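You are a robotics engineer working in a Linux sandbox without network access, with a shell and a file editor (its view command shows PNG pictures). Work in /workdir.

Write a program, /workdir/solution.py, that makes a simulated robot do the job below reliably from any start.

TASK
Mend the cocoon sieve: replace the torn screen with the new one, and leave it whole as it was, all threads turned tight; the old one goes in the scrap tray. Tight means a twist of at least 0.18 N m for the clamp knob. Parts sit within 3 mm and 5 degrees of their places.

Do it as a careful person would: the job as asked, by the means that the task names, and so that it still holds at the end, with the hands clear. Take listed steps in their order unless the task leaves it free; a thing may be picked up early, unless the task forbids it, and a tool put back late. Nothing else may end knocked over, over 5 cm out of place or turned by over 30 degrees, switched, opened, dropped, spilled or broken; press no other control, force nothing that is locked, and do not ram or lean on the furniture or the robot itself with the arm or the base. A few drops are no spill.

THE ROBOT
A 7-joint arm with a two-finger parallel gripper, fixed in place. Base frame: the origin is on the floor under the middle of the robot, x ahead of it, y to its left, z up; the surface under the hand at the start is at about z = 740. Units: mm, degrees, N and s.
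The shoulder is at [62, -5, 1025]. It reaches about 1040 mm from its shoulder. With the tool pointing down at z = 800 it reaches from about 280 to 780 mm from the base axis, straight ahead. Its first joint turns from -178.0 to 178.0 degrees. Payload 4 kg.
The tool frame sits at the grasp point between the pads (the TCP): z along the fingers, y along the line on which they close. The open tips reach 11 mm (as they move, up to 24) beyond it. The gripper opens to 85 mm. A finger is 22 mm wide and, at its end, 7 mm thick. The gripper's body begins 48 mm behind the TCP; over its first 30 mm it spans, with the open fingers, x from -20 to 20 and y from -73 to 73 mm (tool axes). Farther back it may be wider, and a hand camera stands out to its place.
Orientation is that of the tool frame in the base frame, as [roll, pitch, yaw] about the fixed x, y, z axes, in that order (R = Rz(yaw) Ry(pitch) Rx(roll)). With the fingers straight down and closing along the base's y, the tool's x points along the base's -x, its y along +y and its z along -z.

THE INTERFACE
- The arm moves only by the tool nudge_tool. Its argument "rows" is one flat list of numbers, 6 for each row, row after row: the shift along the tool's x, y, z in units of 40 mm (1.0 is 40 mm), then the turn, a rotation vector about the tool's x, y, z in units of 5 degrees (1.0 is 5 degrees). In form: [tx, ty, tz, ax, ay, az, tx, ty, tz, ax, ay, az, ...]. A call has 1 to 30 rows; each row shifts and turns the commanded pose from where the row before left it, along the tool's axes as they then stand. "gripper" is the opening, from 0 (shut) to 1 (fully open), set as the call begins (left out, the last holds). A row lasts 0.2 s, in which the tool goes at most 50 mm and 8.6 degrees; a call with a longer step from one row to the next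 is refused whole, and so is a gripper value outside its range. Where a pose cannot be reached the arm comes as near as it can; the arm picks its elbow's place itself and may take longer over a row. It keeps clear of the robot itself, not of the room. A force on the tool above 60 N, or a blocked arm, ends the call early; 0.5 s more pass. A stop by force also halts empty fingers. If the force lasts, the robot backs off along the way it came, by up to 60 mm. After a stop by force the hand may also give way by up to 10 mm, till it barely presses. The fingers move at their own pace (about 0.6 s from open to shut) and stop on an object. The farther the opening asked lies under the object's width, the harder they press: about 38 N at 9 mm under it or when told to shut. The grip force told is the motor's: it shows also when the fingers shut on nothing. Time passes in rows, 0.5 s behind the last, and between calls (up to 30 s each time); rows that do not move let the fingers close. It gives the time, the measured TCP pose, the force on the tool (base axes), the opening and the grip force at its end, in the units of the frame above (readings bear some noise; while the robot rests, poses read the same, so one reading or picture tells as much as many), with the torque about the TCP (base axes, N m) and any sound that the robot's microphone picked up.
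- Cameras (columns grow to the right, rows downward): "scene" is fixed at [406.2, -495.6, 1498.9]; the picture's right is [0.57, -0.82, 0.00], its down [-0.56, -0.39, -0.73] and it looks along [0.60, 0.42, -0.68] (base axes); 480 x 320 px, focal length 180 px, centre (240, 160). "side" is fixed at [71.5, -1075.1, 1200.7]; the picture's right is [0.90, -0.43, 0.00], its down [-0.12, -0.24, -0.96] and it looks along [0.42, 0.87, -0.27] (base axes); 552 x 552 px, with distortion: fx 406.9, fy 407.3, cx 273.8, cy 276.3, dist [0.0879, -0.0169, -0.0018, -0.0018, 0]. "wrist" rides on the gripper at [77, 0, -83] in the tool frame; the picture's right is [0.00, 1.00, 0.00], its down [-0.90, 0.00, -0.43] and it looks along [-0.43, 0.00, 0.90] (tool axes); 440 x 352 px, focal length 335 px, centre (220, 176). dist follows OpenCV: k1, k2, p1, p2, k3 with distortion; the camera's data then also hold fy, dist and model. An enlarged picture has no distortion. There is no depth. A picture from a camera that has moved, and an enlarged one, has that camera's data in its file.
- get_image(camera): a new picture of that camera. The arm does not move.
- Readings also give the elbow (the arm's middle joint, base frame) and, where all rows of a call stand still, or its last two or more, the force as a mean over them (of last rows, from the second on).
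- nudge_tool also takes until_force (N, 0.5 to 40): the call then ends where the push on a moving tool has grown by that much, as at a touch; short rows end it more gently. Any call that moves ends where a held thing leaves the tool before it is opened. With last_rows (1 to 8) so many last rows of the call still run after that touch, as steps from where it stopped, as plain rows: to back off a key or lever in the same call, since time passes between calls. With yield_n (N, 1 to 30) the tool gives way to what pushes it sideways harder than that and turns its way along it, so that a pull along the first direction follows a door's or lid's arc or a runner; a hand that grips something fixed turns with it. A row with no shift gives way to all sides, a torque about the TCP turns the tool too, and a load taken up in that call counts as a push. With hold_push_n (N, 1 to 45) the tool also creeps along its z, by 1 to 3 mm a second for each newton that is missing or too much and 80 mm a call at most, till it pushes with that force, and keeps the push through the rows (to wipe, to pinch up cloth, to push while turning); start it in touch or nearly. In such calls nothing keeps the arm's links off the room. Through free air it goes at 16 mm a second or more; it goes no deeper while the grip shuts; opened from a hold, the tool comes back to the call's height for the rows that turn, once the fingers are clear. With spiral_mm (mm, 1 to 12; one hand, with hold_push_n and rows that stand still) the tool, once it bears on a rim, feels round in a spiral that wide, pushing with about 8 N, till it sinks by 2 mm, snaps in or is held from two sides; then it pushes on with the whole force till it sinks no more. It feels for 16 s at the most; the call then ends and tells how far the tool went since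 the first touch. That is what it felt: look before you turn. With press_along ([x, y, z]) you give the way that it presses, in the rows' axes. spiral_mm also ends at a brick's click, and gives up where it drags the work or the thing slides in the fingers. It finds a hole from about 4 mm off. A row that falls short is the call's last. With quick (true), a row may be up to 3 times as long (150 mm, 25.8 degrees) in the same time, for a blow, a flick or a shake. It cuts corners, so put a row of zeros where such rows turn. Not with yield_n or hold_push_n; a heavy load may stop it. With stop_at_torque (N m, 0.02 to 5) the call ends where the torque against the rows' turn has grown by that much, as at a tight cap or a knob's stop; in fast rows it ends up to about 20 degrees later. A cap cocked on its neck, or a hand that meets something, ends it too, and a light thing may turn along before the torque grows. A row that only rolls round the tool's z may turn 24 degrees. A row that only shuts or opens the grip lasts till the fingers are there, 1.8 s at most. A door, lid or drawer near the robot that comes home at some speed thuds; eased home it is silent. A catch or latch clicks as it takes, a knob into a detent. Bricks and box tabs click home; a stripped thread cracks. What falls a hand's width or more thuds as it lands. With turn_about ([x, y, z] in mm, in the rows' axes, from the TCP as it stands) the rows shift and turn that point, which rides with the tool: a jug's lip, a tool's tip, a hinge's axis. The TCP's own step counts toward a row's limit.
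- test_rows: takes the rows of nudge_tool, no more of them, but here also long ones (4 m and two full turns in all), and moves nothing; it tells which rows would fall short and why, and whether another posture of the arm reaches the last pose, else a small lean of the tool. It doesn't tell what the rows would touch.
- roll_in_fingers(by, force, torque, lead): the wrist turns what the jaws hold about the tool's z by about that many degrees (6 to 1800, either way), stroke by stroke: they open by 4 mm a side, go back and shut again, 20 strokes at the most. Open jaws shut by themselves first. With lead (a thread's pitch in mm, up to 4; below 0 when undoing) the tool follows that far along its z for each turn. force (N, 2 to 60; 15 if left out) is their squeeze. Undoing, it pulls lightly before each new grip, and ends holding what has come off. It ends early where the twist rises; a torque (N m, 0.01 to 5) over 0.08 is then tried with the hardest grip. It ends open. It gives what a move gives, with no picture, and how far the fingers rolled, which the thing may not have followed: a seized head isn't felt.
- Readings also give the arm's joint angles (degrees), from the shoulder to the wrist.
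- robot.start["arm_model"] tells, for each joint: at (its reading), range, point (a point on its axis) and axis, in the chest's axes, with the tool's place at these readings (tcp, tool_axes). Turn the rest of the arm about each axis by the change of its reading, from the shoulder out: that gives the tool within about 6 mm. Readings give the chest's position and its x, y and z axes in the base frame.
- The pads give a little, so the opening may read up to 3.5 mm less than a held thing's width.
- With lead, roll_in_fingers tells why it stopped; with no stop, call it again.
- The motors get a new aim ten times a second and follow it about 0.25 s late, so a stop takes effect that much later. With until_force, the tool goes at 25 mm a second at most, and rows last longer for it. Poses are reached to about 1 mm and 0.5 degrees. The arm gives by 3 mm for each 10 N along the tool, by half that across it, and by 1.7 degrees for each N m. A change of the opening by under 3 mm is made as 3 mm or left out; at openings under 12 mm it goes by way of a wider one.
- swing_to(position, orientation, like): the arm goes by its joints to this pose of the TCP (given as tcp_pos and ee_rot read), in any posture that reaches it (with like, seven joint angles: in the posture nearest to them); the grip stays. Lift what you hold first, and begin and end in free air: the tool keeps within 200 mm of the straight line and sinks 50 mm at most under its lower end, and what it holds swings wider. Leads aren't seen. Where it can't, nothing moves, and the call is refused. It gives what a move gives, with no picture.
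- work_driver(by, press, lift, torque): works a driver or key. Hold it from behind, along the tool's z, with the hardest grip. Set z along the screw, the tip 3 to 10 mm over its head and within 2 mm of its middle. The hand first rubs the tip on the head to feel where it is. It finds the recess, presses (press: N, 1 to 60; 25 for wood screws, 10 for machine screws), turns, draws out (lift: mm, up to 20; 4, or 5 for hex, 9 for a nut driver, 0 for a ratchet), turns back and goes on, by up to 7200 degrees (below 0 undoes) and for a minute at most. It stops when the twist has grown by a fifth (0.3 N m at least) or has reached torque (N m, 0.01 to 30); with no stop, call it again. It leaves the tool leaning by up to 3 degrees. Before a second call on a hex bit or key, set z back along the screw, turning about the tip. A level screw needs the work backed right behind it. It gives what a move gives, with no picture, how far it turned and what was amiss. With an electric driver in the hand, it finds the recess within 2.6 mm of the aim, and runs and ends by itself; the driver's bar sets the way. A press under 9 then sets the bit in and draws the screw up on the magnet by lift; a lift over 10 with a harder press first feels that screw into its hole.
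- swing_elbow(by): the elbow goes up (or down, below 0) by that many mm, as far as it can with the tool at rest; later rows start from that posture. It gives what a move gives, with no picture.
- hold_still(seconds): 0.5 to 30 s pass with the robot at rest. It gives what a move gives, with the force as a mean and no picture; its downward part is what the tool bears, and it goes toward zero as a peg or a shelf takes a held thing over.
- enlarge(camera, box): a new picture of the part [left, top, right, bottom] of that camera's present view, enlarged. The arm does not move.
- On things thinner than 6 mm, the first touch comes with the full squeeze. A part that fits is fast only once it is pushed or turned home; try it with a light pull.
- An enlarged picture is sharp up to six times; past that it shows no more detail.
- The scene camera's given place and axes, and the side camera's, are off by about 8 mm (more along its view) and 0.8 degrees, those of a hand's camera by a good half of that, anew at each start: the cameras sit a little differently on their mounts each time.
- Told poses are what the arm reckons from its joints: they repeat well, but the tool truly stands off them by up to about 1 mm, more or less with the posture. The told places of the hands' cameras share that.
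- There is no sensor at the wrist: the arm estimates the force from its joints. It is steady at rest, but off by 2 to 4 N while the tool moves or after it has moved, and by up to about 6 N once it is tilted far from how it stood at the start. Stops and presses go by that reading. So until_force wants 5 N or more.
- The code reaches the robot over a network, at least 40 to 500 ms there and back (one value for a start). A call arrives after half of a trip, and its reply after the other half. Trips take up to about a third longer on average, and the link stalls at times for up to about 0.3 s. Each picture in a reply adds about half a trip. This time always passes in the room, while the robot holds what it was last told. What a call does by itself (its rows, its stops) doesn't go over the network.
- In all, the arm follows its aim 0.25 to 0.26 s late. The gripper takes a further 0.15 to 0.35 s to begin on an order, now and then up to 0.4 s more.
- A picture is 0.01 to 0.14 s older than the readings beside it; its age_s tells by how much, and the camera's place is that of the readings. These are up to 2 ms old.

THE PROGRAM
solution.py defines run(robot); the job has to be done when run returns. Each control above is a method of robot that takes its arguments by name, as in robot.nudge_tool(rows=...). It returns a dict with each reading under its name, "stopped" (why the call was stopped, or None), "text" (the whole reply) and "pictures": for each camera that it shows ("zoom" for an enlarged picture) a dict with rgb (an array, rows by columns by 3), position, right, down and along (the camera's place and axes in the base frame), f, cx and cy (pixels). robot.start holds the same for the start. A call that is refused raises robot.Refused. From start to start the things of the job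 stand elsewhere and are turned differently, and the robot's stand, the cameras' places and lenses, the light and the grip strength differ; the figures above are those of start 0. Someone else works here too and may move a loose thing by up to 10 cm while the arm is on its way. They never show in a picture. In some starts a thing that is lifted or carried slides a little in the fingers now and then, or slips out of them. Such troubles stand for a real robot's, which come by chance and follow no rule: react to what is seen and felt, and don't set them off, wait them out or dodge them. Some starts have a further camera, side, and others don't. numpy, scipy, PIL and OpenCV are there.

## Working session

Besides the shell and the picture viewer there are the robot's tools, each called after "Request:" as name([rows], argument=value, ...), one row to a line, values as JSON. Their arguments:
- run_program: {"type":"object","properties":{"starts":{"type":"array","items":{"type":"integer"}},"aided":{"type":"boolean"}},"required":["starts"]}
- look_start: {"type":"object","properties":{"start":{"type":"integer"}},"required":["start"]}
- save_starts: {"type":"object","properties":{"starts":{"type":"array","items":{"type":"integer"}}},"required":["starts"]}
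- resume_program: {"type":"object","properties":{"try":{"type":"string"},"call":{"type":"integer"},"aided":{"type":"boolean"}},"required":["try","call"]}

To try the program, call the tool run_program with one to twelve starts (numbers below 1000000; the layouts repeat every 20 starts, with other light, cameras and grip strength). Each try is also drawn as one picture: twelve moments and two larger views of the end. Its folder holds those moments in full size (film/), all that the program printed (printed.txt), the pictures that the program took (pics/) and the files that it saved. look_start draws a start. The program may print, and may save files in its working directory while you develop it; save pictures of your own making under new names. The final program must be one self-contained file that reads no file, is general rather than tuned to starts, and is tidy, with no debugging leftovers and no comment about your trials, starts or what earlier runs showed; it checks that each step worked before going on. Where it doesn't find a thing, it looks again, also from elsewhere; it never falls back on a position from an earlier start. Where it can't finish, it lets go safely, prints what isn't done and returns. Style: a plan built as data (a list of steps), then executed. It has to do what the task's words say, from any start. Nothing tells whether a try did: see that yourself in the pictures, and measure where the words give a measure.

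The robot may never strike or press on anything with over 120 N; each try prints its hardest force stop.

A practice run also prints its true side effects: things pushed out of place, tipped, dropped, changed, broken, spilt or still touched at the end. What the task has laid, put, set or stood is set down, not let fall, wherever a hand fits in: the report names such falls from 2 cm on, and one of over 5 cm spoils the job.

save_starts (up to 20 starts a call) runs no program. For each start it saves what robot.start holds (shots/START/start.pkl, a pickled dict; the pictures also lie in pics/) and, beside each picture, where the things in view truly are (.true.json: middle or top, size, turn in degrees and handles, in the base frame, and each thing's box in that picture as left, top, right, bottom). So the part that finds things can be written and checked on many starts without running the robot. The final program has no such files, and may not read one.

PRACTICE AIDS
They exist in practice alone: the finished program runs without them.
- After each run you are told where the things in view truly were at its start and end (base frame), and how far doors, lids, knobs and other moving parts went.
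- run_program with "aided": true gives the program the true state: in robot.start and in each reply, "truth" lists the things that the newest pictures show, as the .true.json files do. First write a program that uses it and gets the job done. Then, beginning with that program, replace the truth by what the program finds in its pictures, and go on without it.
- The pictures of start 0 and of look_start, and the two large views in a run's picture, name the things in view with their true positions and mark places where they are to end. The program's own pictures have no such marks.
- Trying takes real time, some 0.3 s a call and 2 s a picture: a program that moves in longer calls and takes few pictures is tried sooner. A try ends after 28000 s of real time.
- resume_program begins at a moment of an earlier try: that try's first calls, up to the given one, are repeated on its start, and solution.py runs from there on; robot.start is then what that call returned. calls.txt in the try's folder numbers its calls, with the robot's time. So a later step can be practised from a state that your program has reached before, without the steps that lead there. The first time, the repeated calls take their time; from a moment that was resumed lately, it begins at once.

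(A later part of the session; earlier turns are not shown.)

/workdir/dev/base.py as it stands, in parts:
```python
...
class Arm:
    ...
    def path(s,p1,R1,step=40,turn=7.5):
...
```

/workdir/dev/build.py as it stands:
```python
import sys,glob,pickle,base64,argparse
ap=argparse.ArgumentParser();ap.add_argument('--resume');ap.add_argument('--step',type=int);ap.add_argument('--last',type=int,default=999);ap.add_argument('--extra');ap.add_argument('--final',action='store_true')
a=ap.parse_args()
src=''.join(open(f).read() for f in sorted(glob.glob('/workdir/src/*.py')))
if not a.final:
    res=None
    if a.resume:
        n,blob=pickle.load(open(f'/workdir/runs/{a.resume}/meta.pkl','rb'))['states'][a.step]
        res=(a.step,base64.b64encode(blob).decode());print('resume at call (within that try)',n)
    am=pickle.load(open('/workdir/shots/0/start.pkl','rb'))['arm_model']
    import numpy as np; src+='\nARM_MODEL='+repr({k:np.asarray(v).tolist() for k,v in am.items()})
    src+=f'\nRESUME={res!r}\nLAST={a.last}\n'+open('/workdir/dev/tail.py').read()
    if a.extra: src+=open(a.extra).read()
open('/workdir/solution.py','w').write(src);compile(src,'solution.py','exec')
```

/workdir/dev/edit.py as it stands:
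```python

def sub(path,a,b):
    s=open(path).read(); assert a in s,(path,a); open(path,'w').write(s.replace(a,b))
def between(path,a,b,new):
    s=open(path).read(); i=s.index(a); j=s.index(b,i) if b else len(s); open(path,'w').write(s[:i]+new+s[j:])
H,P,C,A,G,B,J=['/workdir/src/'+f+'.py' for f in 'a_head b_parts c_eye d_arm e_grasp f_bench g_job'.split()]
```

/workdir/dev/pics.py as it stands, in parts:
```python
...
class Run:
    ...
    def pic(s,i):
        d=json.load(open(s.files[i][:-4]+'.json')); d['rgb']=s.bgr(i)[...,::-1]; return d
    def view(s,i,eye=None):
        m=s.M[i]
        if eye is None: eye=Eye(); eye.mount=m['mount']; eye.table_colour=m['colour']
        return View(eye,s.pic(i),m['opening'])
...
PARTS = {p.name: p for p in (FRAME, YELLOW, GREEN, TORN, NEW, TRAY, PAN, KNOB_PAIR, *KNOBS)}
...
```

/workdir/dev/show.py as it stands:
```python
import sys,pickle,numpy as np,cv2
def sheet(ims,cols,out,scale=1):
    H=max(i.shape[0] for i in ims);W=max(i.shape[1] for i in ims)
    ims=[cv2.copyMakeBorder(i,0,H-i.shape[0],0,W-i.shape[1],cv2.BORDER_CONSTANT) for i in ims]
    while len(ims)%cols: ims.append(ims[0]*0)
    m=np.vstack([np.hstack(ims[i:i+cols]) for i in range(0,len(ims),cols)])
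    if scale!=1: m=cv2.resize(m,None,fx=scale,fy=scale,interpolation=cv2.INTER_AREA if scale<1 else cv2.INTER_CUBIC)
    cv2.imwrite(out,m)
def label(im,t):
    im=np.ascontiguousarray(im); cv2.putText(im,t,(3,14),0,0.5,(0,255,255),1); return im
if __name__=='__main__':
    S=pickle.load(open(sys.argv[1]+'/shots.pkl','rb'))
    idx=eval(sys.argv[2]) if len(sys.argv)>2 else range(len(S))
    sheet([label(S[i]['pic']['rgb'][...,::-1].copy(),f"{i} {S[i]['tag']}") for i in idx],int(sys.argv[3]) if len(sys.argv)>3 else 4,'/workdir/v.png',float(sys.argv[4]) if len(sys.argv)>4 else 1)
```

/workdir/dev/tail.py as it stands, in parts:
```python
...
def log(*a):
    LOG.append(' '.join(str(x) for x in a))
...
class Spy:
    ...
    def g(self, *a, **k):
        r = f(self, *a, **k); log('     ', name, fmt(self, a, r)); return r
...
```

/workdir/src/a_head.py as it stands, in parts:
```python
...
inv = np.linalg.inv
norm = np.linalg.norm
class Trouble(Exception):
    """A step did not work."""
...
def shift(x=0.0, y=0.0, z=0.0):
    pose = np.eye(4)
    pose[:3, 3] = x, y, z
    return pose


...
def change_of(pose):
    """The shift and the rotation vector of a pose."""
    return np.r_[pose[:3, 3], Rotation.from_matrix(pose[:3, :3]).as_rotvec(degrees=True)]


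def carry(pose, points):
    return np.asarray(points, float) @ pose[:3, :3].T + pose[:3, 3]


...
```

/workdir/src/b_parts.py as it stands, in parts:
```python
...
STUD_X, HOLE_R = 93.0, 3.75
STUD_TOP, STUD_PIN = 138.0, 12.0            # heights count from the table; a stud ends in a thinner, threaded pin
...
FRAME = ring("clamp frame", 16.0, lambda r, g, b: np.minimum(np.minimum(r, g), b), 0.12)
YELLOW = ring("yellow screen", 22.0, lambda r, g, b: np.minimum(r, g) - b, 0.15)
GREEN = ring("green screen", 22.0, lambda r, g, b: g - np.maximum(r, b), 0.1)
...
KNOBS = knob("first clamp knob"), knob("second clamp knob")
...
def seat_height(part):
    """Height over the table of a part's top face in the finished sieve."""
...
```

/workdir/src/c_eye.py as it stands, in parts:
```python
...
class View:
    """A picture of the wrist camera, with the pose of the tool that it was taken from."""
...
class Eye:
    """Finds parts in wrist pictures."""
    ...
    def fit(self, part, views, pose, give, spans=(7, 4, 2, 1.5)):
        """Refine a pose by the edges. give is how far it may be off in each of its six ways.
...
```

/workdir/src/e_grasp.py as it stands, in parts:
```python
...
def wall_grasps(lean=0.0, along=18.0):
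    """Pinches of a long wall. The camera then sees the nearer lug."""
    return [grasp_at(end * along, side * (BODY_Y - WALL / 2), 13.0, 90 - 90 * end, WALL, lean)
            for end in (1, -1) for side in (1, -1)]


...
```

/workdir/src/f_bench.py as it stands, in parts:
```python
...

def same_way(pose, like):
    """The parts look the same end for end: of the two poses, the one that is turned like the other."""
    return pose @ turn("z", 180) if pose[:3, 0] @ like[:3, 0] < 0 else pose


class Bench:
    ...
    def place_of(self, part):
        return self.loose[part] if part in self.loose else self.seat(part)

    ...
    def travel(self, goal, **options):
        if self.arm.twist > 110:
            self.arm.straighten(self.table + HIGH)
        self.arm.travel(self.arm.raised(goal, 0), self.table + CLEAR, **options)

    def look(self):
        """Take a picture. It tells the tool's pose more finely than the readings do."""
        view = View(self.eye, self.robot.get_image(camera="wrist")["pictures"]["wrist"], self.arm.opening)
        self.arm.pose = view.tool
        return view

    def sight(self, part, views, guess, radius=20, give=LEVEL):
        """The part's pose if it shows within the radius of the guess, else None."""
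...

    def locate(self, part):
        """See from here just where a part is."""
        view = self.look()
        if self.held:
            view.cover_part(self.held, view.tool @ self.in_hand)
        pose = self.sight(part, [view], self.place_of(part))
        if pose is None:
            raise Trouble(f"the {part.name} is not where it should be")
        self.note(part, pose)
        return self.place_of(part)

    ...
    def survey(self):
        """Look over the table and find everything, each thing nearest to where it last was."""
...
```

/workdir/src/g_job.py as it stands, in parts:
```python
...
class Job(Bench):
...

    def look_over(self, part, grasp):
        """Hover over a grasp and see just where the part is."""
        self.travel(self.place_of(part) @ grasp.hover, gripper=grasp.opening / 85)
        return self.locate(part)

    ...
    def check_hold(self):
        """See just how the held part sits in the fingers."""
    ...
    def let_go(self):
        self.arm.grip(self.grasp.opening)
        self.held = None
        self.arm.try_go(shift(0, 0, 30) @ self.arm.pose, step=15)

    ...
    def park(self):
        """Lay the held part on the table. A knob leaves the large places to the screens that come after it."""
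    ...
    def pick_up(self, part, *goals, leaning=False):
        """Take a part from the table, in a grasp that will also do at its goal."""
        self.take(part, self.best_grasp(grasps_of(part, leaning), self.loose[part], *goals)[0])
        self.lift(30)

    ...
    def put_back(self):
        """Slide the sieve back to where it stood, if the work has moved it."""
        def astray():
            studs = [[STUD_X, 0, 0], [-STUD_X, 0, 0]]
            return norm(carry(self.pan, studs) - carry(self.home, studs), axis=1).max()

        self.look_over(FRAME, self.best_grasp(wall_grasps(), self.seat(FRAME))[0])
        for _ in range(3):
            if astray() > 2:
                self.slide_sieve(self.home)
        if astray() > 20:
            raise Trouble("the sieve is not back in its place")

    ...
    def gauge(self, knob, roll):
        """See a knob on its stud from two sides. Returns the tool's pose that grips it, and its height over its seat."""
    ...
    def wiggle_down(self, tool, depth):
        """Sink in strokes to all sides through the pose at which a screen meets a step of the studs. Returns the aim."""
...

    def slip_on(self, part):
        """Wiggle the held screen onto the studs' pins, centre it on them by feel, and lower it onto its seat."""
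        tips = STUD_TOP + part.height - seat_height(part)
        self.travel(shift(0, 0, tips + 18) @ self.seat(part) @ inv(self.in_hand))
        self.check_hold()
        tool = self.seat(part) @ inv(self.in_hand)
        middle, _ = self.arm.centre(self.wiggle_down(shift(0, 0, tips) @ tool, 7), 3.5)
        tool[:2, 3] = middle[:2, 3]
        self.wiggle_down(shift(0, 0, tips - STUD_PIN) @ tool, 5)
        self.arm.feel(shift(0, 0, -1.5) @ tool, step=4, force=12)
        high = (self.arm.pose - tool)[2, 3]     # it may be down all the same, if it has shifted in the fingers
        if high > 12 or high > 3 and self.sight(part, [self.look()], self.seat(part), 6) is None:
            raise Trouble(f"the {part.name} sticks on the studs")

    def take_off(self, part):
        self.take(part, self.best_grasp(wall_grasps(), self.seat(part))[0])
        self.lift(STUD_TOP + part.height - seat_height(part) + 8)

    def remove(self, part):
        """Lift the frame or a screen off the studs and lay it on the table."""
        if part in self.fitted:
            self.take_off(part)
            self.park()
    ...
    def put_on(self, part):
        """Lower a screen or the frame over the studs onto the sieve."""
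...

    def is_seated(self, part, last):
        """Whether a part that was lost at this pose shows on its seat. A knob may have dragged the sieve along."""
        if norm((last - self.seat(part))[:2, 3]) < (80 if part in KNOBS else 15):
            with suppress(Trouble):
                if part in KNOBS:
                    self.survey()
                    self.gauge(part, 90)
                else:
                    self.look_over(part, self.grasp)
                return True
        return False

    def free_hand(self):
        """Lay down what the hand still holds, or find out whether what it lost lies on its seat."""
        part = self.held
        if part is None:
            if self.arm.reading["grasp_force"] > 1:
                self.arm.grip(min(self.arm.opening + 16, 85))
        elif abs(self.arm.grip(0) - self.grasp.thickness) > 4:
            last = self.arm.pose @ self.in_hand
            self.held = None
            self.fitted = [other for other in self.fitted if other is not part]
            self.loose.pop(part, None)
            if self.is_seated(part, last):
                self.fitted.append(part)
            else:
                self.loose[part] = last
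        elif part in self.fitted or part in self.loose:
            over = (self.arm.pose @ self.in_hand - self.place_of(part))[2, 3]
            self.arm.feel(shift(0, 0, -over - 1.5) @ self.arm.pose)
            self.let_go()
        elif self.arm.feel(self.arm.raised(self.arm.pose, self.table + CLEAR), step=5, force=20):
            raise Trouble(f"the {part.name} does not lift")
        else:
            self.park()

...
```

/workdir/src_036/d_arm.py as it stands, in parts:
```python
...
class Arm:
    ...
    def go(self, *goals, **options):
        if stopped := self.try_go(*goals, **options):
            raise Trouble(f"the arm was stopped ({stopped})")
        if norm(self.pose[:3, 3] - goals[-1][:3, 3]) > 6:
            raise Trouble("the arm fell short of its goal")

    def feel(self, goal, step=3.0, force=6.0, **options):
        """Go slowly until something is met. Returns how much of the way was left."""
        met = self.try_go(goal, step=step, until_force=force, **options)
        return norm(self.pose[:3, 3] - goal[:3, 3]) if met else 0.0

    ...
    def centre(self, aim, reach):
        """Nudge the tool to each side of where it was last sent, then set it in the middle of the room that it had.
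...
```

View /workdir/v.png

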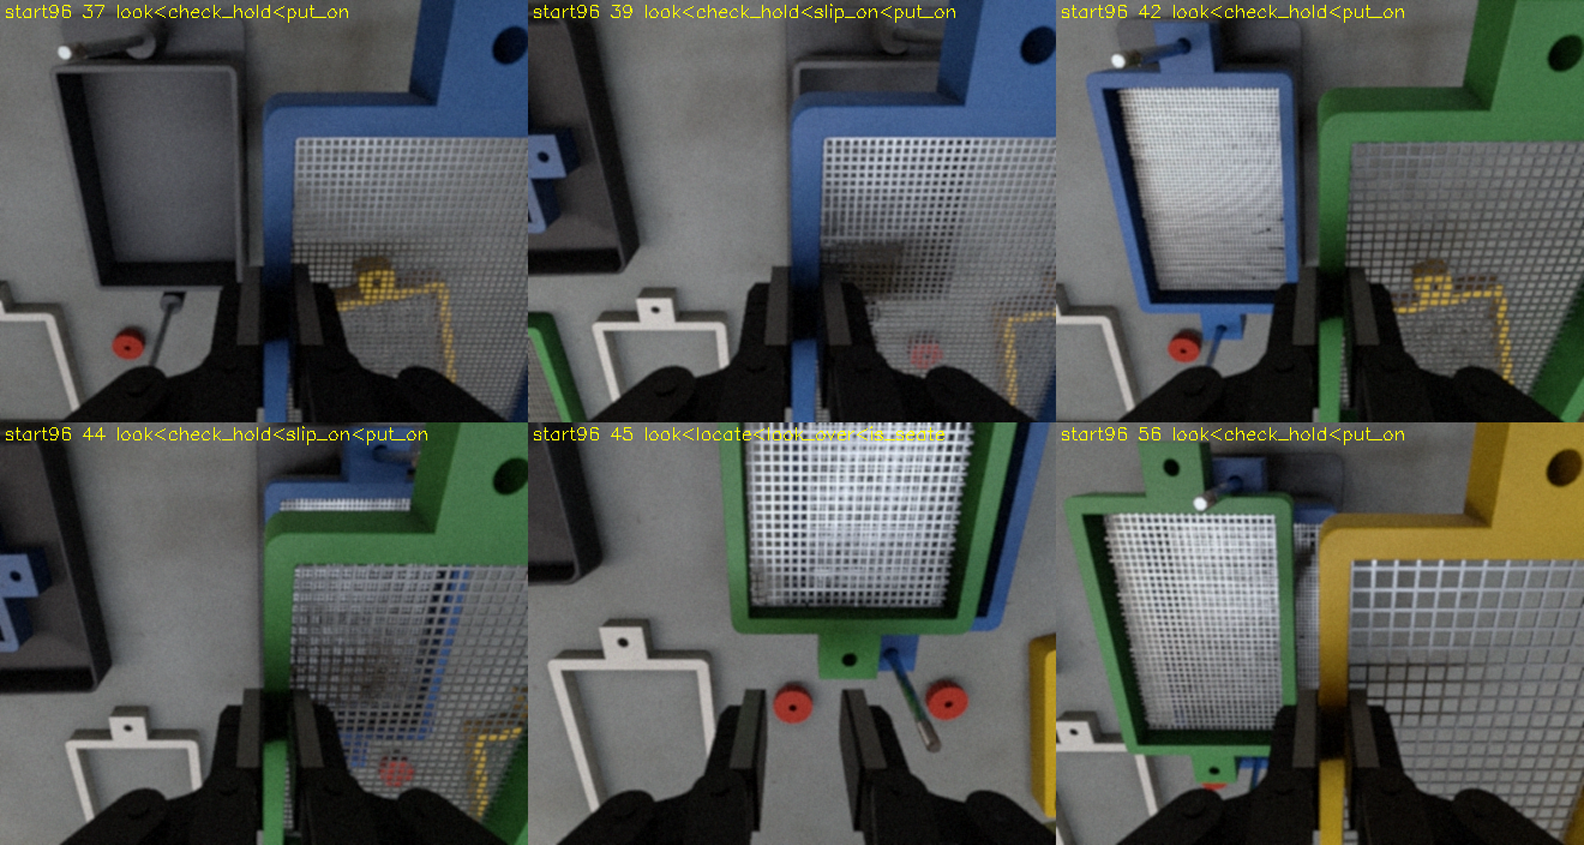

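```bash
cd /workdir && cat > dev/t15.py <<'E'
import sys; sys.argv=['x']; sys.path.insert(0,'dev')
from pics import *
D=[]
for run in sorted(glob.glob('runs/0[23]*')):
    if int(run[5:8])<25: continue
    try: R=Run(run[5:])
    except Exception as e: continue
    for i,m in enumerate(R.M):
        if 'check_hold' not in m['tag'] or not m['truth']: continue
        part=PARTS[m['held']]
        v=R.view(i); exp=v.tool@m['in_hand']
        T=[t for t in m['truth'] if 'centre' in t and t['name']==(part.name if part not in KNOBS else 'clamp knob')]
        T=[t for t in T if norm(np.array(t['centre'])-exp[:3,3])<60]
        t=T[0] if T else None
        D.append(dict(run=run[5:],i=i,part=part.name,pic=R.pic(i),opening=m['opening'],mount=m['mount'],colour=m['colour'],in_hand=m['in_hand'],tilt=t and t.get('tilt'),dz=t and t['centre'][2]+part.height/2-exp[2,3]))
pickle.dump(D,open('dev/holds.pkl','wb')); print(len(D))
E
python3 dev/t15.py; cat > dev/t16.py <<'E'
import sys; sys.argv=['x']; sys.path.insert(0,'dev')
from pics import *
D=pickle.load(open('dev/holds.pkl','rb')); out=[]
for d in D:
    part=PARTS[d['part']]
    if part in KNOBS or d['tilt'] is None: continue
    eye=Eye(); eye.mount=d['mount']; eye.table_colour=d['colour']; v=View(eye,d['pic'],d['opening']); exp=v.tool@d['in_hand']
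    p0,q0=max((eye.fit(part,[v],exp,np.array([4,.5,3,.02,.1,.3]),s) for s in ((4,2,1.5),(16,8,4,2,1.5))),key=lambda f:f[1])
    p1,q1=eye.fit(part,[v],p0,np.array([4,.5,10,.02,5,.3]),(10,6,4,2,1.5))
    c=change_of(inv(exp)@p1)
    out.append((d['run'],d['i'],d['part'],d['tilt'],d['dz'],q0,norm((p0-exp)[:3,3]),q1,c[0],c[2],c[4]))
pickle.dump(out,open('/tmp/o.pkl','wb'))
ok=[o for o in out if o[3]<=1 and abs(o[4])<2.5]
print(len(ok),'normal'); 
for k,n in ((5,'q0'),(6,'move'),(7,'q1'),(8,'x'),(9,'z'),(10,'pivot')): print(n,np.percentile([o[k] for o in ok],[0,1,5,25,50,75,95,99,100]).round(2))
for o in out:
    if o not in ok or abs(o[10])>1.5 or o[5]<.8: print('%s %d %s tilt %s dz %.1f | q0 %.2f move %.1f | q1 %.2f x %.1f z %.1f piv %.1f'%o)
E
python3 dev/t16.py
```

```text
328
234 normal
q0 [0.55 0.61 0.82 0.96 0.98 1.   1.   1.   1.  ]
move [0.02 0.04 0.08 0.21 0.34 0.53 0.88 0.95 1.58]
q1 [0.59 0.76 0.9  0.97 1.   1.   1.   1.   1.  ]
x [-0.93 -0.83 -0.51 -0.09 -0.    0.13  0.66  0.85  1.09]
z [-10.36  -9.61  -7.54  -4.    -2.28  -0.97   0.4    1.14   1.18]
pivot [-6.74 -6.35 -4.84 -2.51 -1.33 -0.42  0.58  1.65  3.19]
025_start62 35 new screen tilt 0 dz 0.0 | q0 0.97 move 0.2 | q1 1.00 x 0.1 z -2.8 piv -2.0
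025_start68 37 new screen tilt 1 dz 0.3 | q0 0.96 move 0.4 | q1 0.96 x -0.1 z -2.8 piv -1.6
025_start68 40 green screen tilt 1 dz 1.4 | q0 0.98 move 0.5 | q1 1.00 x 0.3 z -2.9 piv -1.7
025_start68 42 green screen tilt 0 dz 1.6 | q0 1.00 move 0.1 | q1 1.00 x 0.0 z -2.6 piv -1.8
025_start68 45 yellow screen tilt 0 dz 0.3 | q0 1.00 move 0.8 | q1 1.00 x 0.8 z -2.5 piv -1.7
025_start71 46 new screen tilt 0 dz -0.3 | q0 0.55 move 0.4 | q1 0.84 x 0.0 z -9.7 piv -6.6
025_start71 48 new screen tilt 0 dz -0.0 | q0 0.65 move 0.3 | q1 0.92 x 0.3 z -9.8 piv -6.5
025_start71 51 green screen tilt 0 dz 0.4 | q0 0.98 move 0.4 | q1 1.00 x -0.3 z -3.6 piv -2.7
025_start71 53 green screen tilt 0 dz -0.2 | q0 1.00 move 0.5 | q1 1.00 x -0.1 z -3.6 piv -2.3
025_start76 37 new screen tilt 0 dz 0.7 | q0 0.96 move 0.4 | q1 1.00 x -0.2 z -4.3 piv -3.2
025_start76 39 new screen tilt 1 dz -0.0 | q0 0.97 move 0.3 | q1 1.00 x -0.0 z -4.7 piv -3.0
025_start76 44 green screen tilt 0 dz -0.5 | q0 0.82 move 0.5 | q1 0.88 x -0.1 z -2.9 piv -1.9
025_start79 45 new screen tilt 0 dz -0.1 | q0 0.97 move 0.8 | q1 0.99 x 0.8 z -3.1 piv -2.1
025_start79 50 green screen tilt 2 dz -4.0 | q0 0.97 move 0.6 | q1 0.99 x 0.5 z -4.4 piv -2.8
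025_start79 52 green screen tilt 2 dz -3.7 | q0 0.94 move 0.3 | q1 0.97 x -0.1 z -3.5 piv -2.2
025_start80 38 green screen tilt 0 dz 0.1 | q0 0.93 move 0.9 | q1 0.97 x -0.0 z -4.7 piv -2.6
025_start80 40 green screen tilt 1 dz 1.1 | q0 1.00 move 0.2 | q1 1.00 x -0.0 z -3.0 piv -2.2
026_start81 35 new screen tilt 1 dz -0.0 | q0 0.99 move 0.9 | q1 1.00 x -0.6 z -4.4 piv -3.5
026_start81 37 new screen tilt 0 dz -1.5 | q0 1.00 move 0.4 | q1 1.00 x -0.1 z -5.6 piv -3.5
026_start81 40 green screen tilt 0 dz -0.9 | q0 1.00 move 0.8 | q1 1.00 x 0.7 z -3.2 piv -1.9
026_start81 42 green screen tilt 0 dz -0.6 | q0 1.00 move 0.4 | q1 1.00 x -0.1 z -3.1 piv -1.9
026_start83 35 new screen tilt 1 dz -0.1 | q0 0.96 move 0.7 | q1 0.92 x 0.1 z -2.4 piv -2.0
026_start83 37 new screen tilt 0 dz -0.4 | q0 0.98 move 0.5 | q1 1.00 x -0.1 z -3.7 piv -2.3
026_start83 49 green screen tilt 0 dz 0.5 | q0 0.96 move 0.9 | q1 1.00 x 0.9 z -2.9 piv -2.2
026_start83 51 green screen tilt 4 dz -6.0 | q0 0.95 move 0.7 | q1 1.00 x -0.5 z -6.6 piv -4.2
026_start84 33 new screen tilt 0 dz 0.3 | q0 0.96 move 0.4 | q1 0.97 x -0.1 z -6.1 piv -4.0
026_start84 35 new screen tilt 4 dz -5.6 | q0 0.86 move 0.8 | q1 1.00 x -0.5 z -7.5 piv -5.4
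026_start84 39 green screen tilt 0 dz 0.1 | q0 1.00 move 0.7 | q1 1.00 x 0.6 z -2.7 piv -1.9
026_start84 41 green screen tilt 0 dz 0.9 | q0 1.00 move 0.2 | q1 1.00 x -0.0 z -3.5 piv -2.3
026_start84 44 yellow screen tilt 0 dz -0.0 | q0 1.00 move 0.9 | q1 1.00 x 0.8 z -2.3 piv -1.6
026_start85 40 green screen tilt 0 dz -0.2 | q0 0.98 move 0.6 | q1 0.97 x 0.0 z -3.7 piv -2.1
026_start85 42 green screen tilt 1 dz 0.1 | q0 0.99 move 0.3 | q1 0.97 x -0.1 z -3.5 piv -2.2
026_start85 47 yellow screen tilt 0 dz -0.0 | q0 0.98 move 0.5 | q1 0.98 x -0.1 z -2.6 piv -1.6
026_start86 35 new screen tilt 0 dz -0.2 | q0 0.85 move 0.8 | q1 0.91 x 0.8 z -9.5 piv -6.1
026_start86 37 new screen tilt 0 dz 0.8 | q0 0.89 move 0.3 | q1 0.97 x 0.1 z -8.4 piv -5.4
026_start86 40 green screen tilt 0 dz 0.3 | q0 0.99 move 0.4 | q1 1.00 x 0.3 z -3.1 piv -2.0
026_start87 45 new screen tilt 0 dz 0.4 | q0 0.81 move 0.5 | q1 0.88 x -0.1 z -7.7 piv -5.0
026_start87 47 new screen tilt 0 dz -0.7 | q0 0.98 move 0.3 | q1 0.90 x 0.1 z -4.1 piv -2.9
026_start87 55 yellow screen tilt 19 dz -11.9 | q0 0.40 move 7.2 | q1 0.39 x 1.2 z -8.1 piv -0.1
026_start89 42 green screen tilt 1 dz -0.5 | q0 1.00 move 0.1 | q1 1.00 x -0.1 z -2.4 piv -1.5
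026_start90 35 new screen tilt 0 dz 0.1 | q0 0.74 move 0.3 | q1 0.76 x 0.3 z -10.4 piv -6.7
026_start90 37 new screen tilt 0 dz 0.2 | q0 0.80 move 0.0 | q1 0.88 x 0.2 z -8.4 piv -5.7
026_start90 57 new screen tilt 0 dz 0.0 | q0 0.85 move 0.9 | q1 0.95 x 0.7 z -9.2 piv -5.7
026_start90 59 new screen tilt 0 dz 0.5 | q0 0.96 move 0.1 | q1 0.97 x 0.0 z -8.0 piv -5.2
026_start90 62 green screen tilt 0 dz -0.0 | q0 1.00 move 0.7 | q1 1.00 x 0.6 z -3.7 piv -2.3
026_start90 64 green screen tilt 0 dz 0.2 | q0 1.00 move 0.1 | q1 1.00 x -0.1 z -3.5 piv -2.2
026_start90 67 yellow screen tilt 0 dz 0.4 | q0 1.00 move 0.8 | q1 1.00 x 0.7 z -3.3 piv -2.0
026_start90 69 yellow screen tilt 0 dz 0.2 | q0 0.98 move 0.4 | q1 0.96 x -0.1 z -3.4 piv -2.0
026_start90 72 clamp frame tilt 2 dz -4.6 | q0 1.00 move 0.4 | q1 1.00 x -0.2 z -3.2 piv -2.0
026_start90 74 clamp frame tilt 3 dz -4.0 | q0 1.00 move 0.3 | q1 0.91 x 0.2 z -4.4 piv -2.9
036_start82 44 new screen tilt 0 dz -0.3 | q0 1.00 move 0.6 | q1 1.00 x 0.5 z -5.3 piv -3.4
036_start82 46 new screen tilt 0 dz -0.1 | q0 1.00 move 0.5 | q1 1.00 x -0.0 z -5.6 piv -3.5
036_start82 49 green screen tilt 3 dz -4.4 | q0 0.91 move 1.0 | q1 1.00 x -1.0 z -6.6 piv -4.4
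036_start82 51 green screen tilt 3 dz -4.5 | q0 0.89 move 0.4 | q1 0.98 x -0.1 z -5.8 piv -3.8
036_start82 54 yellow screen tilt 0 dz 0.3 | q0 0.94 move 0.3 | q1 1.00 x 0.2 z -3.7 piv -2.5
036_start82 56 yellow screen tilt 1 dz -0.3 | q0 0.95 move 0.4 | q1 0.98 x -0.1 z -3.1 piv -1.9
036_start87 35 new screen tilt 0 dz 0.1 | q0 0.98 move 0.3 | q1 1.00 x -0.2 z -6.0 piv -3.9
036_start87 37 new screen tilt 0 dz 0.6 | q0 0.93 move 0.2 | q1 1.00 x 0.0 z -4.4 piv -3.0
036_start87 50 clamp frame tilt 0 dz 0.2 | q0 0.59 move 0.9 | q1 0.59 x -0.8 z -0.1 piv 0.3
036_start87 52 clamp frame tilt 0 dz 0.1 | q0 0.59 move 0.5 | q1 0.59 x -0.0 z -0.5 piv 0.1
036_start88 35 new screen tilt 0 dz 0.0 | q0 1.00 move 0.9 | q1 1.00 x 1.0 z -4.2 piv -2.7
036_start88 37 new screen tilt 0 dz 0.7 | q0 1.00 move 0.1 | q1 1.00 x 0.0 z -3.9 piv -2.6
036_start88 40 green screen tilt 2 dz -3.1 | q0 0.96 move 0.1 | q1 1.00 x -0.1 z -4.5 piv -3.0
036_start88 42 green screen tilt 2 dz -3.3 | q0 0.97 move 0.2 | q1 1.00 x -0.1 z -3.8 piv -2.3
036_start88 52 clamp frame tilt 2 dz -2.6 | q0 1.00 move 0.4 | q1 1.00 x -0.3 z -2.4 piv -1.7
036_start89 35 new screen tilt 5 dz -7.7 | q0 0.95 move 0.5 | q1 1.00 x 0.2 z -4.6 piv -3.4
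036_start89 37 new screen tilt 6 dz -9.0 | q0 0.77 move 0.8 | q1 0.97 x -0.7 z -9.4 piv -6.0
036_start89 41 green screen tilt 1 dz -1.0 | q0 1.00 move 0.4 | q1 1.00 x 0.2 z -2.7 piv -1.8
036_start89 62 clamp frame tilt 2 dz -3.5 | q0 0.96 move 0.6 | q1 0.96 x -0.2 z -4.2 piv -2.6
036_start91 46 new screen tilt 0 dz 0.0 | q0 0.86 move 0.5 | q1 0.96 x 0.4 z -7.3 piv -4.9
036_start91 48 new screen tilt 0 dz 0.5 | q0 0.92 move 0.5 | q1 0.97 x -0.1 z -7.3 piv -4.6
036_start91 59 new screen tilt 0 dz -0.0 | q0 0.73 move 0.7 | q1 0.97 x 0.4 z -8.3 piv -5.1
036_start91 61 new screen tilt 0 dz 0.6 | q0 0.96 move 0.4 | q1 1.00 x -0.1 z -7.4 piv -4.7
036_start91 64 green screen tilt 0 dz 0.5 | q0 1.00 move 0.2 | q1 1.00 x -0.2 z -4.3 piv -2.8
036_start91 66 green screen tilt 1 dz -0.1 | q0 0.98 move 0.3 | q1 1.00 x -0.0 z -4.1 piv -2.6
036_start91 71 yellow screen tilt 0 dz 0.5 | q0 0.95 move 0.3 | q1 0.94 x -0.1 z -2.5 piv -1.6
036_start93 33 new screen tilt 1 dz -0.4 | q0 0.98 move 0.5 | q1 1.00 x -0.3 z -4.8 piv -3.5
036_start93 35 new screen tilt 0 dz -0.4 | q0 0.97 move 0.4 | q1 1.00 x -0.1 z -5.5 piv -3.5
036_start93 38 green screen tilt 1 dz 0.3 | q0 0.98 move 0.5 | q1 1.00 x 0.0 z -4.1 piv -2.5
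036_start93 40 green screen tilt 1 dz 0.5 | q0 1.00 move 0.3 | q1 1.00 x -0.1 z -3.3 piv -2.1
036_start93 51 green screen tilt 1 dz 0.2 | q0 1.00 move 0.3 | q1 1.00 x -0.4 z -4.8 piv -3.2
036_start93 53 green screen tilt 0 dz -0.2 | q0 1.00 move 0.3 | q1 1.00 x -0.0 z -5.2 piv -3.4
036_start93 64 green screen tilt 0 dz 0.5 | q0 0.98 move 0.3 | q1 1.00 x -0.3 z -4.0 piv -2.8
036_start93 66 green screen tilt 0 dz -0.2 | q0 0.97 move 0.3 | q1 1.00 x -0.1 z -3.9 piv -2.5
036_start93 77 green screen tilt 0 dz 0.1 | q0 0.98 move 0.2 | q1 1.00 x 0.0 z -4.3 piv -3.1
036_start93 79 green screen tilt 0 dz -0.2 | q0 1.00 move 0.3 | q1 1.00 x -0.0 z -4.5 piv -2.9
036_start94 35 new screen tilt 0 dz 0.1 | q0 1.00 move 0.6 | q1 1.00 x 0.6 z -4.8 piv -3.4
036_start94 37 new screen tilt 0 dz -0.1 | q0 1.00 move 0.5 | q1 1.00 x -0.1 z -4.5 piv -2.9
036_start94 40 green screen tilt 0 dz 0.4 | q0 0.96 move 0.3 | q1 1.00 x 0.3 z -2.6 piv -1.9
036_start94 42 green screen tilt 0 dz 0.8 | q0 0.96 move 0.4 | q1 0.95 x 0.0 z -2.9 piv -1.9
036_start94 45 yellow screen tilt 1 dz 0.6 | q0 0.98 move 0.3 | q1 0.98 x 0.3 z -3.1 piv -2.2
036_start94 47 yellow screen tilt 0 dz 0.1 | q0 0.98 move 0.4 | q1 0.95 x -0.1 z -3.1 piv -1.9
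037_start93 0 green screen tilt 0 dz 0.4 | q0 0.98 move 0.3 | q1 1.00 x -0.0 z -3.8 piv -2.4
037_start93 1 green screen tilt 1 dz 0.6 | q0 0.98 move 0.0 | q1 1.00 x -0.1 z -3.0 piv -2.1
037_start93 2 green screen tilt 6 dz 2.2 | q0 0.98 move 5.3 | q1 0.97 x 0.4 z 0.4 piv 4.4
037_start93 3 green screen tilt 6 dz 2.6 | q0 0.97 move 6.0 | q1 1.00 x 0.4 z 0.7 piv 4.6
037_start93 4 green screen tilt 5 dz 2.4 | q0 0.98 move 6.1 | q1 1.00 x 0.5 z 0.4 piv 4.4
037_start93 5 green screen tilt 6 dz 2.2 | q0 0.97 move 6.0 | q1 1.00 x 0.5 z 0.8 piv 4.6
037_start93 6 green screen tilt 6 dz 2.1 | q0 1.00 move 6.1 | q1 1.00 x 0.4 z -0.5 piv 3.8
037_start93 7 green screen tilt 5 dz 2.7 | q0 0.98 move 6.1 | q1 1.00 x 0.4 z -0.7 piv 3.7
037_start93 8 green screen tilt 5 dz 2.0 | q0 0.87 move 6.0 | q1 1.00 x 0.6 z 1.1 piv 4.9
037_start93 9 green screen tilt 5 dz 2.8 | q0 0.97 move 6.0 | q1 0.98 x 0.6 z 0.7 piv 4.6
037_start93 10 green screen tilt 6 dz 2.8 | q0 0.95 move 6.1 | q1 1.00 x 0.6 z 0.9 piv 4.8
037_start93 11 green screen tilt 6 dz 2.7 | q0 0.87 move 6.0 | q1 1.00 x 0.6 z 0.8 piv 4.7
037_start93 12 green screen tilt 5 dz 2.6 | q0 0.95 move 6.1 | q1 1.00 x 0.5 z 0.2 piv 4.3
037_start93 13 green screen tilt 6 dz 2.2 | q0 0.97 move 6.0 | q1 1.00 x 0.5 z 0.2 piv 4.3
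037_start93 14 green screen tilt 6 dz 2.0 | q0 0.91 move 5.9 | q1 1.00 x 0.5 z 0.4 piv 4.4
037_start93 15 green screen tilt 6 dz 2.3 | q0 0.98 move 6.0 | q1 1.00 x 0.6 z 0.7 piv 4.6
038_start93 0 green screen tilt 0 dz 0.4 | q0 1.00 move 0.3 | q1 1.00 x -0.0 z -3.5 piv -2.3
038_start93 1 green screen tilt 1 dz 1.2 | q0 0.98 move 0.1 | q1 1.00 x -0.1 z -3.3 piv -2.3
038_start93 2 green screen tilt 0 dz 0.3 | q0 0.98 move 0.0 | q1 1.00 x -0.0 z -3.4 piv -2.4
038_start93 3 green screen tilt 0 dz 0.9 | q0 1.00 move 0.2 | q1 1.00 x -0.1 z -4.3 piv -2.9
038_start93 4 green screen tilt 0 dz 0.5 | q0 0.98 move 0.1 | q1 1.00 x 0.0 z -3.2 piv -2.2
038_start93 5 green screen tilt 0 dz 1.1 | q0 1.00 move 0.2 | q1 1.00 x -0.1 z -3.1 piv -2.3
038_start93 6 green screen tilt 0 dz 0.2 | q0 1.00 move 0.1 | q1 1.00 x 0.1 z -3.5 piv -2.4
038_start93 9 green screen tilt 0 dz -0.3 | q0 0.98 move 0.4 | q1 1.00 x -0.2 z -5.5 piv -3.6
038_start93 10 green screen tilt 0 dz 0.3 | q0 0.94 move 0.2 | q1 1.00 x 0.2 z -5.3 piv -3.7
038_start93 11 green screen tilt 0 dz 0.9 | q0 0.98 move 0.3 | q1 1.00 x -0.2 z -4.5 piv -3.0
038_start93 12 green screen tilt 0 dz 0.8 | q0 1.00 move 0.2 | q1 1.00 x -0.0 z -4.4 piv -2.9
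038_start93 13 green screen tilt 1 dz 1.4 | q0 0.98 move 0.1 | q1 1.00 x -0.1 z -4.0 piv -2.9
038_start93 14 green screen tilt 0 dz 0.7 | q0 1.00 move 0.0 | q1 0.97 x 0.0 z -4.5 piv -3.1
038_start93 15 green screen tilt 0 dz 0.3 | q0 0.98 move 0.1 | q1 1.00 x -0.0 z -4.1 piv -2.8
038_start93 16 green screen tilt 0 dz 0.6 | q0 0.98 move 0.1 | q1 1.00 x 0.1 z -4.4 piv -3.0
038_start93 17 green screen tilt 0 dz 0.5 | q0 1.00 move 0.2 | q1 1.00 x -0.2 z -4.4 piv -3.1
039_start88 35 new screen tilt 0 dz 0.2 | q0 1.00 move 0.5 | q1 1.00 x 0.3 z -4.3 piv -2.6
039_start88 37 new screen tilt 0 dz 1.0 | q0 1.00 move 0.1 | q1 1.00 x 0.0 z -4.4 piv -2.9
039_start88 40 green screen tilt 3 dz -5.1 | q0 0.85 move 1.1 | q1 1.00 x -1.0 z -5.7 piv -4.2
039_start88 42 green screen tilt 3 dz -4.6 | q0 0.88 move 0.0 | q1 1.00 x 0.0 z -5.8 piv -3.9
039_start88 46 yellow screen tilt 2 dz -2.8 | q0 0.94 move 0.1 | q1 1.00 x 0.1 z -5.2 piv -3.5
039_start88 48 yellow screen tilt 2 dz -2.9 | q0 0.99 move 0.4 | q1 0.98 x -0.1 z -5.4 piv -3.4
039_start93 33 new screen tilt 0 dz 0.6 | q0 0.98 move 0.5 | q1 1.00 x -0.5 z -5.5 piv -3.5
039_start93 35 new screen tilt 0 dz 0.4 | q0 0.98 move 0.4 | q1 1.00 x -0.1 z -5.1 piv -3.2
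039_start93 38 green screen tilt 0 dz 1.1 | q0 0.98 move 0.5 | q1 1.00 x 0.1 z -3.4 piv -2.7
039_start93 40 green screen tilt 0 dz 0.2 | q0 0.98 move 0.5 | q1 1.00 x -0.1 z -4.0 piv -2.5
039_start93 45 yellow screen tilt 1 dz 0.5 | q0 0.96 move 0.3 | q1 0.94 x -0.1 z -3.5 piv -2.2
039_start95 37 new screen tilt 0 dz -0.8 | q0 0.72 move 1.6 | q1 0.97 x 0.8 z -8.5 piv -4.8
039_start95 39 new screen tilt 0 dz 0.9 | q0 0.89 move 0.4 | q1 0.97 x 0.0 z -7.8 piv -5.0
039_start95 42 green screen tilt 1 dz 0.3 | q0 1.00 move 0.8 | q1 1.00 x -0.7 z -3.3 piv -2.0
039_start95 44 green screen tilt 1 dz 0.7 | q0 1.00 move 0.3 | q1 1.00 x -0.0 z -2.7 piv -1.7
039_start96 37 new screen tilt 0 dz -0.6 | q0 0.95 move 0.7 | q1 1.00 x 0.5 z -4.8 piv -2.9
039_start96 39 new screen tilt 0 dz 0.4 | q0 0.98 move 0.1 | q1 0.94 x 0.0 z -4.6 piv -3.1
039_start96 42 green screen tilt 7 dz -11.9 | q0 0.73 move 0.6 | q1 0.80 x 0.2 z -11.1 piv -7.9
039_start96 44 green screen tilt 6 dz -10.2 | q0 0.55 move 1.2 | q1 0.85 x -0.3 z -9.7 piv -6.0
039_start96 56 yellow screen tilt 0 dz -0.5 | q0 0.90 move 1.0 | q1 0.94 x -0.2 z -4.4 piv -2.4
039_start97 35 new screen tilt 0 dz -0.5 | q0 0.89 move 0.8 | q1 0.98 x -0.8 z -2.9 piv -2.1
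039_start97 37 new screen tilt 0 dz -0.6 | q0 0.89 move 0.4 | q1 0.95 x -0.0 z -4.3 piv -2.6
039_start97 40 green screen tilt 0 dz -0.2 | q0 0.99 move 0.7 | q1 1.00 x 0.4 z -3.0 piv -2.4
039_start97 42 green screen tilt 0 dz -0.8 | q0 1.00 move 0.3 | q1 1.00 x -0.1 z -3.1 piv -2.0
039_start98 35 new screen tilt 0 dz 0.4 | q0 0.78 move 0.7 | q1 0.92 x -0.2 z -5.1 piv 3.2
039_start98 37 new screen tilt 0 dz 0.7 | q0 0.76 move 0.2 | q1 0.87 x 0.1 z -1.9 piv 1.2
039_start98 40 green screen tilt 0 dz 0.4 | q0 1.00 move 0.2 | q1 0.97 x 0.0 z -3.2 piv 2.1
039_start98 42 green screen tilt 0 dz 0.5 | q0 0.76 move 0.2 | q1 0.76 x 0.0 z -1.6 piv 1.2
039_start98 45 yellow screen tilt 1 dz 0.2 | q0 0.97 move 0.5 | q1 0.95 x 0.2 z -3.1 piv 1.9
```

```bash
cd /workdir && cat > /tmp/e.py <<'E'
exec(open('dev/edit.py').read())
between(J,"    def slip_on(self","    def take_off",'''    def slip_on(self, part):
        """Wiggle the held screen onto the studs' pins, centre it on them by feel, and lower it onto its seat."""
        tips = shift(0, 0, STUD_TOP + part.height - seat_height(part))
        # The camera sees only one end, so touch the pins beside the holes first: that shows if the other has sagged.
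        beside = tips @ self.seat(part) @ shift(0, -9 * np.sign(self.grasp.tool[1, 3]) * self.end) @ inv(self.in_hand)
        self.travel(shift(0, 0, 30) @ beside)
        if self.arm.feel(beside, step=4) > 6:
            raise Trouble(f"the {part.name} has slid in the fingers")
        self.arm.go(shift(0, 0, 15) @ beside)
        self.check_hold()
        tool = self.seat(part) @ inv(self.in_hand)
        middle, play = self.arm.centre(self.wiggle_down(tips @ tool, 7), 3.5)
        if play > 4.3:
            raise Trouble(f"the {part.name} does not go onto the studs")
        tool[:2, 3] = middle[:2, 3]
        self.wiggle_down(shift(0, 0, -STUD_PIN) @ tips @ tool, 5)
        self.arm.feel(shift(0, 0, -1.5) @ tool, step=4, force=12)
        high = (self.arm.pose - tool)[2, 3]     # it may be down all the same, if it has shifted in the fingers
        if high > 12 or high > 3 and self.sight(part, [self.look()], self.seat(part), 6) is None:
            raise Trouble(f"the {part.name} sticks on the studs")

'''.replace(" * self.end",""))
sub(B,'''def same_way(pose, like):''','''def apart(pose, other):
    """How far the holes of a screen would move between two poses."""
    holes = [[STUD_X, 0, 0], [-STUD_X, 0, 0]]
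    return norm((carry(pose, holes) - carry(other, holes))[:, :2], axis=1).max()


def same_way(pose, like):''')
sub(B,"    def locate(self, part):","    def locate(self, part, radius=20):")
sub(B,"pose = self.sight(part, [view], self.place_of(part))","pose = self.sight(part, [view], self.place_of(part), radius)")
sub(J,"    def look_over(self, part, grasp):","    def look_over(self, part, grasp, radius=20):")
sub(J,"gripper=grasp.opening / 85)\n        return self.locate(part)","gripper=grasp.opening / 85)\n        return self.locate(part, radius)")
between(J,"        def astray():","        self.look_over(FRAME, self.best_grasp","")
sub(J,"astray() > 2:","apart(self.pan, self.home) > 2:"); sub(J,"astray() > 20:","apart(self.pan, self.home) > 20:")
between(J,"    def is_seated(self","    def free_hand",'''    def seek(self, part, last):
        """Find out whether a part that was lost at this pose is on its studs. If not, it counts as loose."""
        seat = self.seat(part)
        near = norm((last - seat)[:2, 3]) < (80 if part in KNOBS else 30)
        with suppress(Trouble):
            if near and part in KNOBS:      # a knob may have dragged the sieve along
                self.survey()
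                self.gauge(part, 90)
            elif near:
                self.loose[part] = seat
                near = apart(self.look_over(part, self.grasp, 45), seat) < 10
                if not near:                # it lies on the sieve, beside the studs
                    self.pick_up(part)
                    return self.park()
            if near:
                self.loose.pop(part, None)
                return self.fitted.append(part)
        self.loose[part] = last

''')
sub(J,'''            if self.is_seated(part, last):
                self.fitted.append(part)
            else:
                self.loose[part] = last
''','''            self.seek(part, last)
''')
E
python3 /tmp/e.py; grep -n "def seek" -A48 src/g_job.py
```

```text
320:    def seek(self, part, last):
321-        """Find out whether a part that was lost at this pose is on its studs. If not, it counts as loose."""
322-        seat = self.seat(part)
323-        near = norm((last - seat)[:2, 3]) < (80 if part in KNOBS else 30)
324-        with suppress(Trouble):
325-            if near and part in KNOBS:      # a knob may have dragged the sieve along
326-                self.survey()
327-                self.gauge(part, 90)
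328-            elif near:
329-                self.loose[part] = seat
330-                near = apart(self.look_over(part, self.grasp, 45), seat) < 10
331-                if not near:                # it lies on the sieve, beside the studs
332-                    self.pick_up(part)
333-                    return self.park()
334-            if near:
335-                self.loose.pop(part, None)
336-                return self.fitted.append(part)
337-        self.loose[part] = last
338-
339-    def free_hand(self):
340-        """Lay down what the hand still holds, or find out whether what it lost lies on its seat."""
341-        part = self.held
342-        if part is None:
343-            if self.arm.reading["grasp_force"] > 1:
344-                self.arm.grip(min(self.arm.opening + 16, 85))
345-        elif abs(self.arm.grip(0) - self.grasp.thickness) > 4:
346-            last = self.arm.pose @ self.in_hand
347-            self.held = None
348-            self.fitted = [other for other in self.fitted if other is not part]
349-            self.loose.pop(part, None)
350-            self.seek(part, last)
351-        elif part in self.fitted or part in self.loose:
352-            over = (self.arm.pose @ self.in_hand - self.place_of(part))[2, 3]
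353-            self.arm.feel(shift(0, 0, -over - 1.5) @ self.arm.pose)
354-            self.let_go()
355-        elif self.arm.feel(self.arm.raised(self.arm.pose, self.table + CLEAR), step=5, force=20):
356-            raise Trouble(f"the {part.name} does not lift")
357-        else:
358-            self.park()
359-
360-    def attempt(self, step, *parts):
361-        """Do a step. After a mishap, free the hand, look over the table and go at it again."""
362-        for count in range(TRIES):
363-            try:
364-                if count:
365-                    self.free_hand()
366-                    self.survey()
367-                elif self.arm.twist > 40:
368-                    self.arm.straighten(self.table + HIGH)
```

```bash
cd /workdir && cat > /tmp/e.py <<'E'
exec(open('dev/edit.py').read())
between(J,"    def seek(self","    def free_hand",'''    def seek(self, part, last):
        """Find out whether a part that was lost at this pose is on its studs. If not, it counts as loose."""
        seat, seen = self.seat(part), None
        off = norm((last - seat)[:2, 3])
        with suppress(Trouble):
            if part in KNOBS and off < 80:      # it may have dragged the sieve along
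                self.survey()
                self.gauge(part, 90)
                seen = seat
            elif off < 30:
                self.loose[part] = seat
                seen = self.look_over(part, self.grasp, 45)
        self.loose[part] = last if seen is None else seen
        if seen is not None and apart(seen, seat) < 10:
            del self.loose[part]
            self.fitted.append(part)
        elif seen is not None:                  # it lies on the sieve, beside the studs
            self.pick_up(part)
            self.park()

''')
E
python3 /tmp/e.py; python3 - <<'E'
import pickle,numpy as np
m=pickle.load(open('/workdir/runs/039_start96/meta.pkl','rb'))['meta'][43]
print(m['n'],m['tag'],m['held'])
MET=dict(in_hand=m['in_hand'].tolist(),pan=m['pan'].tolist())
open('/workdir/dev/x9.py','w').write(f'''
MET={MET!r}
def experiment(job, first):
    a = job.arm; part = GREEN
    job.held, job.in_hand, job.pan = part, np.array(MET['in_hand']), np.array(MET['pan'])
    job.grasp = min(wall_grasps(), key=lambda g: norm(g.tool @ job.in_hand - np.eye(4)))
    job.loose.pop(part, None)
    try: job.slip_on(part); log('X seated'); job.fitted.append(part); job.let_go()
    except Trouble as t:
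        log('X trouble', t); job.free_hand(); job.put_on(part)
    job.put_on(YELLOW)
''')
E
python3 dev/build.py --extra dev/x9.py --resume 039_start96 --step 12
```

```text
204 look<locate<put_on green screen
resume at call (within that try) 195
```

Request:
resume_program(try="039_start96", call=204, aided=true)

```text
start 96: the program ran to its end; ended at 948 s after 66 calls; force stops 0; side effects: none; picture: runs/040_start96/film.png
truly, at the start (base frame, mm): sieve pan middle [664.0, -136.0, 809.0], turned 166.0 degrees; new screen middle [757.0, -390.0, 751.0], turned -83.0 degrees; green screen middle [664.0, -136.0, 817.0], turned 166.0 degrees; yellow screen middle [664.0, -136.0, 839.0], turned 166.0 degrees; clamp frame middle [664.0, -136.0, 858.0], turned 166.0 degrees; clamp knob middle [754.0, -158.0, 873.0], turned 166.0 degrees; clamp knob middle [574.0, -114.0, 873.0], turned 166.0 degrees; torn screen middle [664.0, -136.0, 795.0], turned 166.0 degrees; scrap tray top [712.0, 170.0, 744.0], turned -103.0 degrees; scrap tray middle [712.0, 170.0, 757.0], turned -103.0 degrees
truly, at the end (base frame, mm): sieve pan middle [620.0, -126.0, 809.0], turned 166.0 degrees; new screen middle [621.0, -127.0, 795.0], turned 166.0 degrees; green screen middle [621.0, -127.0, 817.0], turned 166.0 degrees; yellow screen middle [621.0, -127.0, 839.0], turned 166.0 degrees; clamp frame middle [463.0, 84.0, 748.0], turned 166.0 degrees; clamp knob middle [474.0, -35.0, 747.0], turned -39.0 degrees; clamp knob middle [450.0, -145.0, 747.0], turned 128.0 degrees; torn screen middle [713.0, 168.0, 755.0], turned -103.0 degrees; scrap tray top [712.0, 170.0, 744.0], turned -103.0 degrees; scrap tray middle [712.0, 170.0, 757.0], turned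 -103.0 degrees
```

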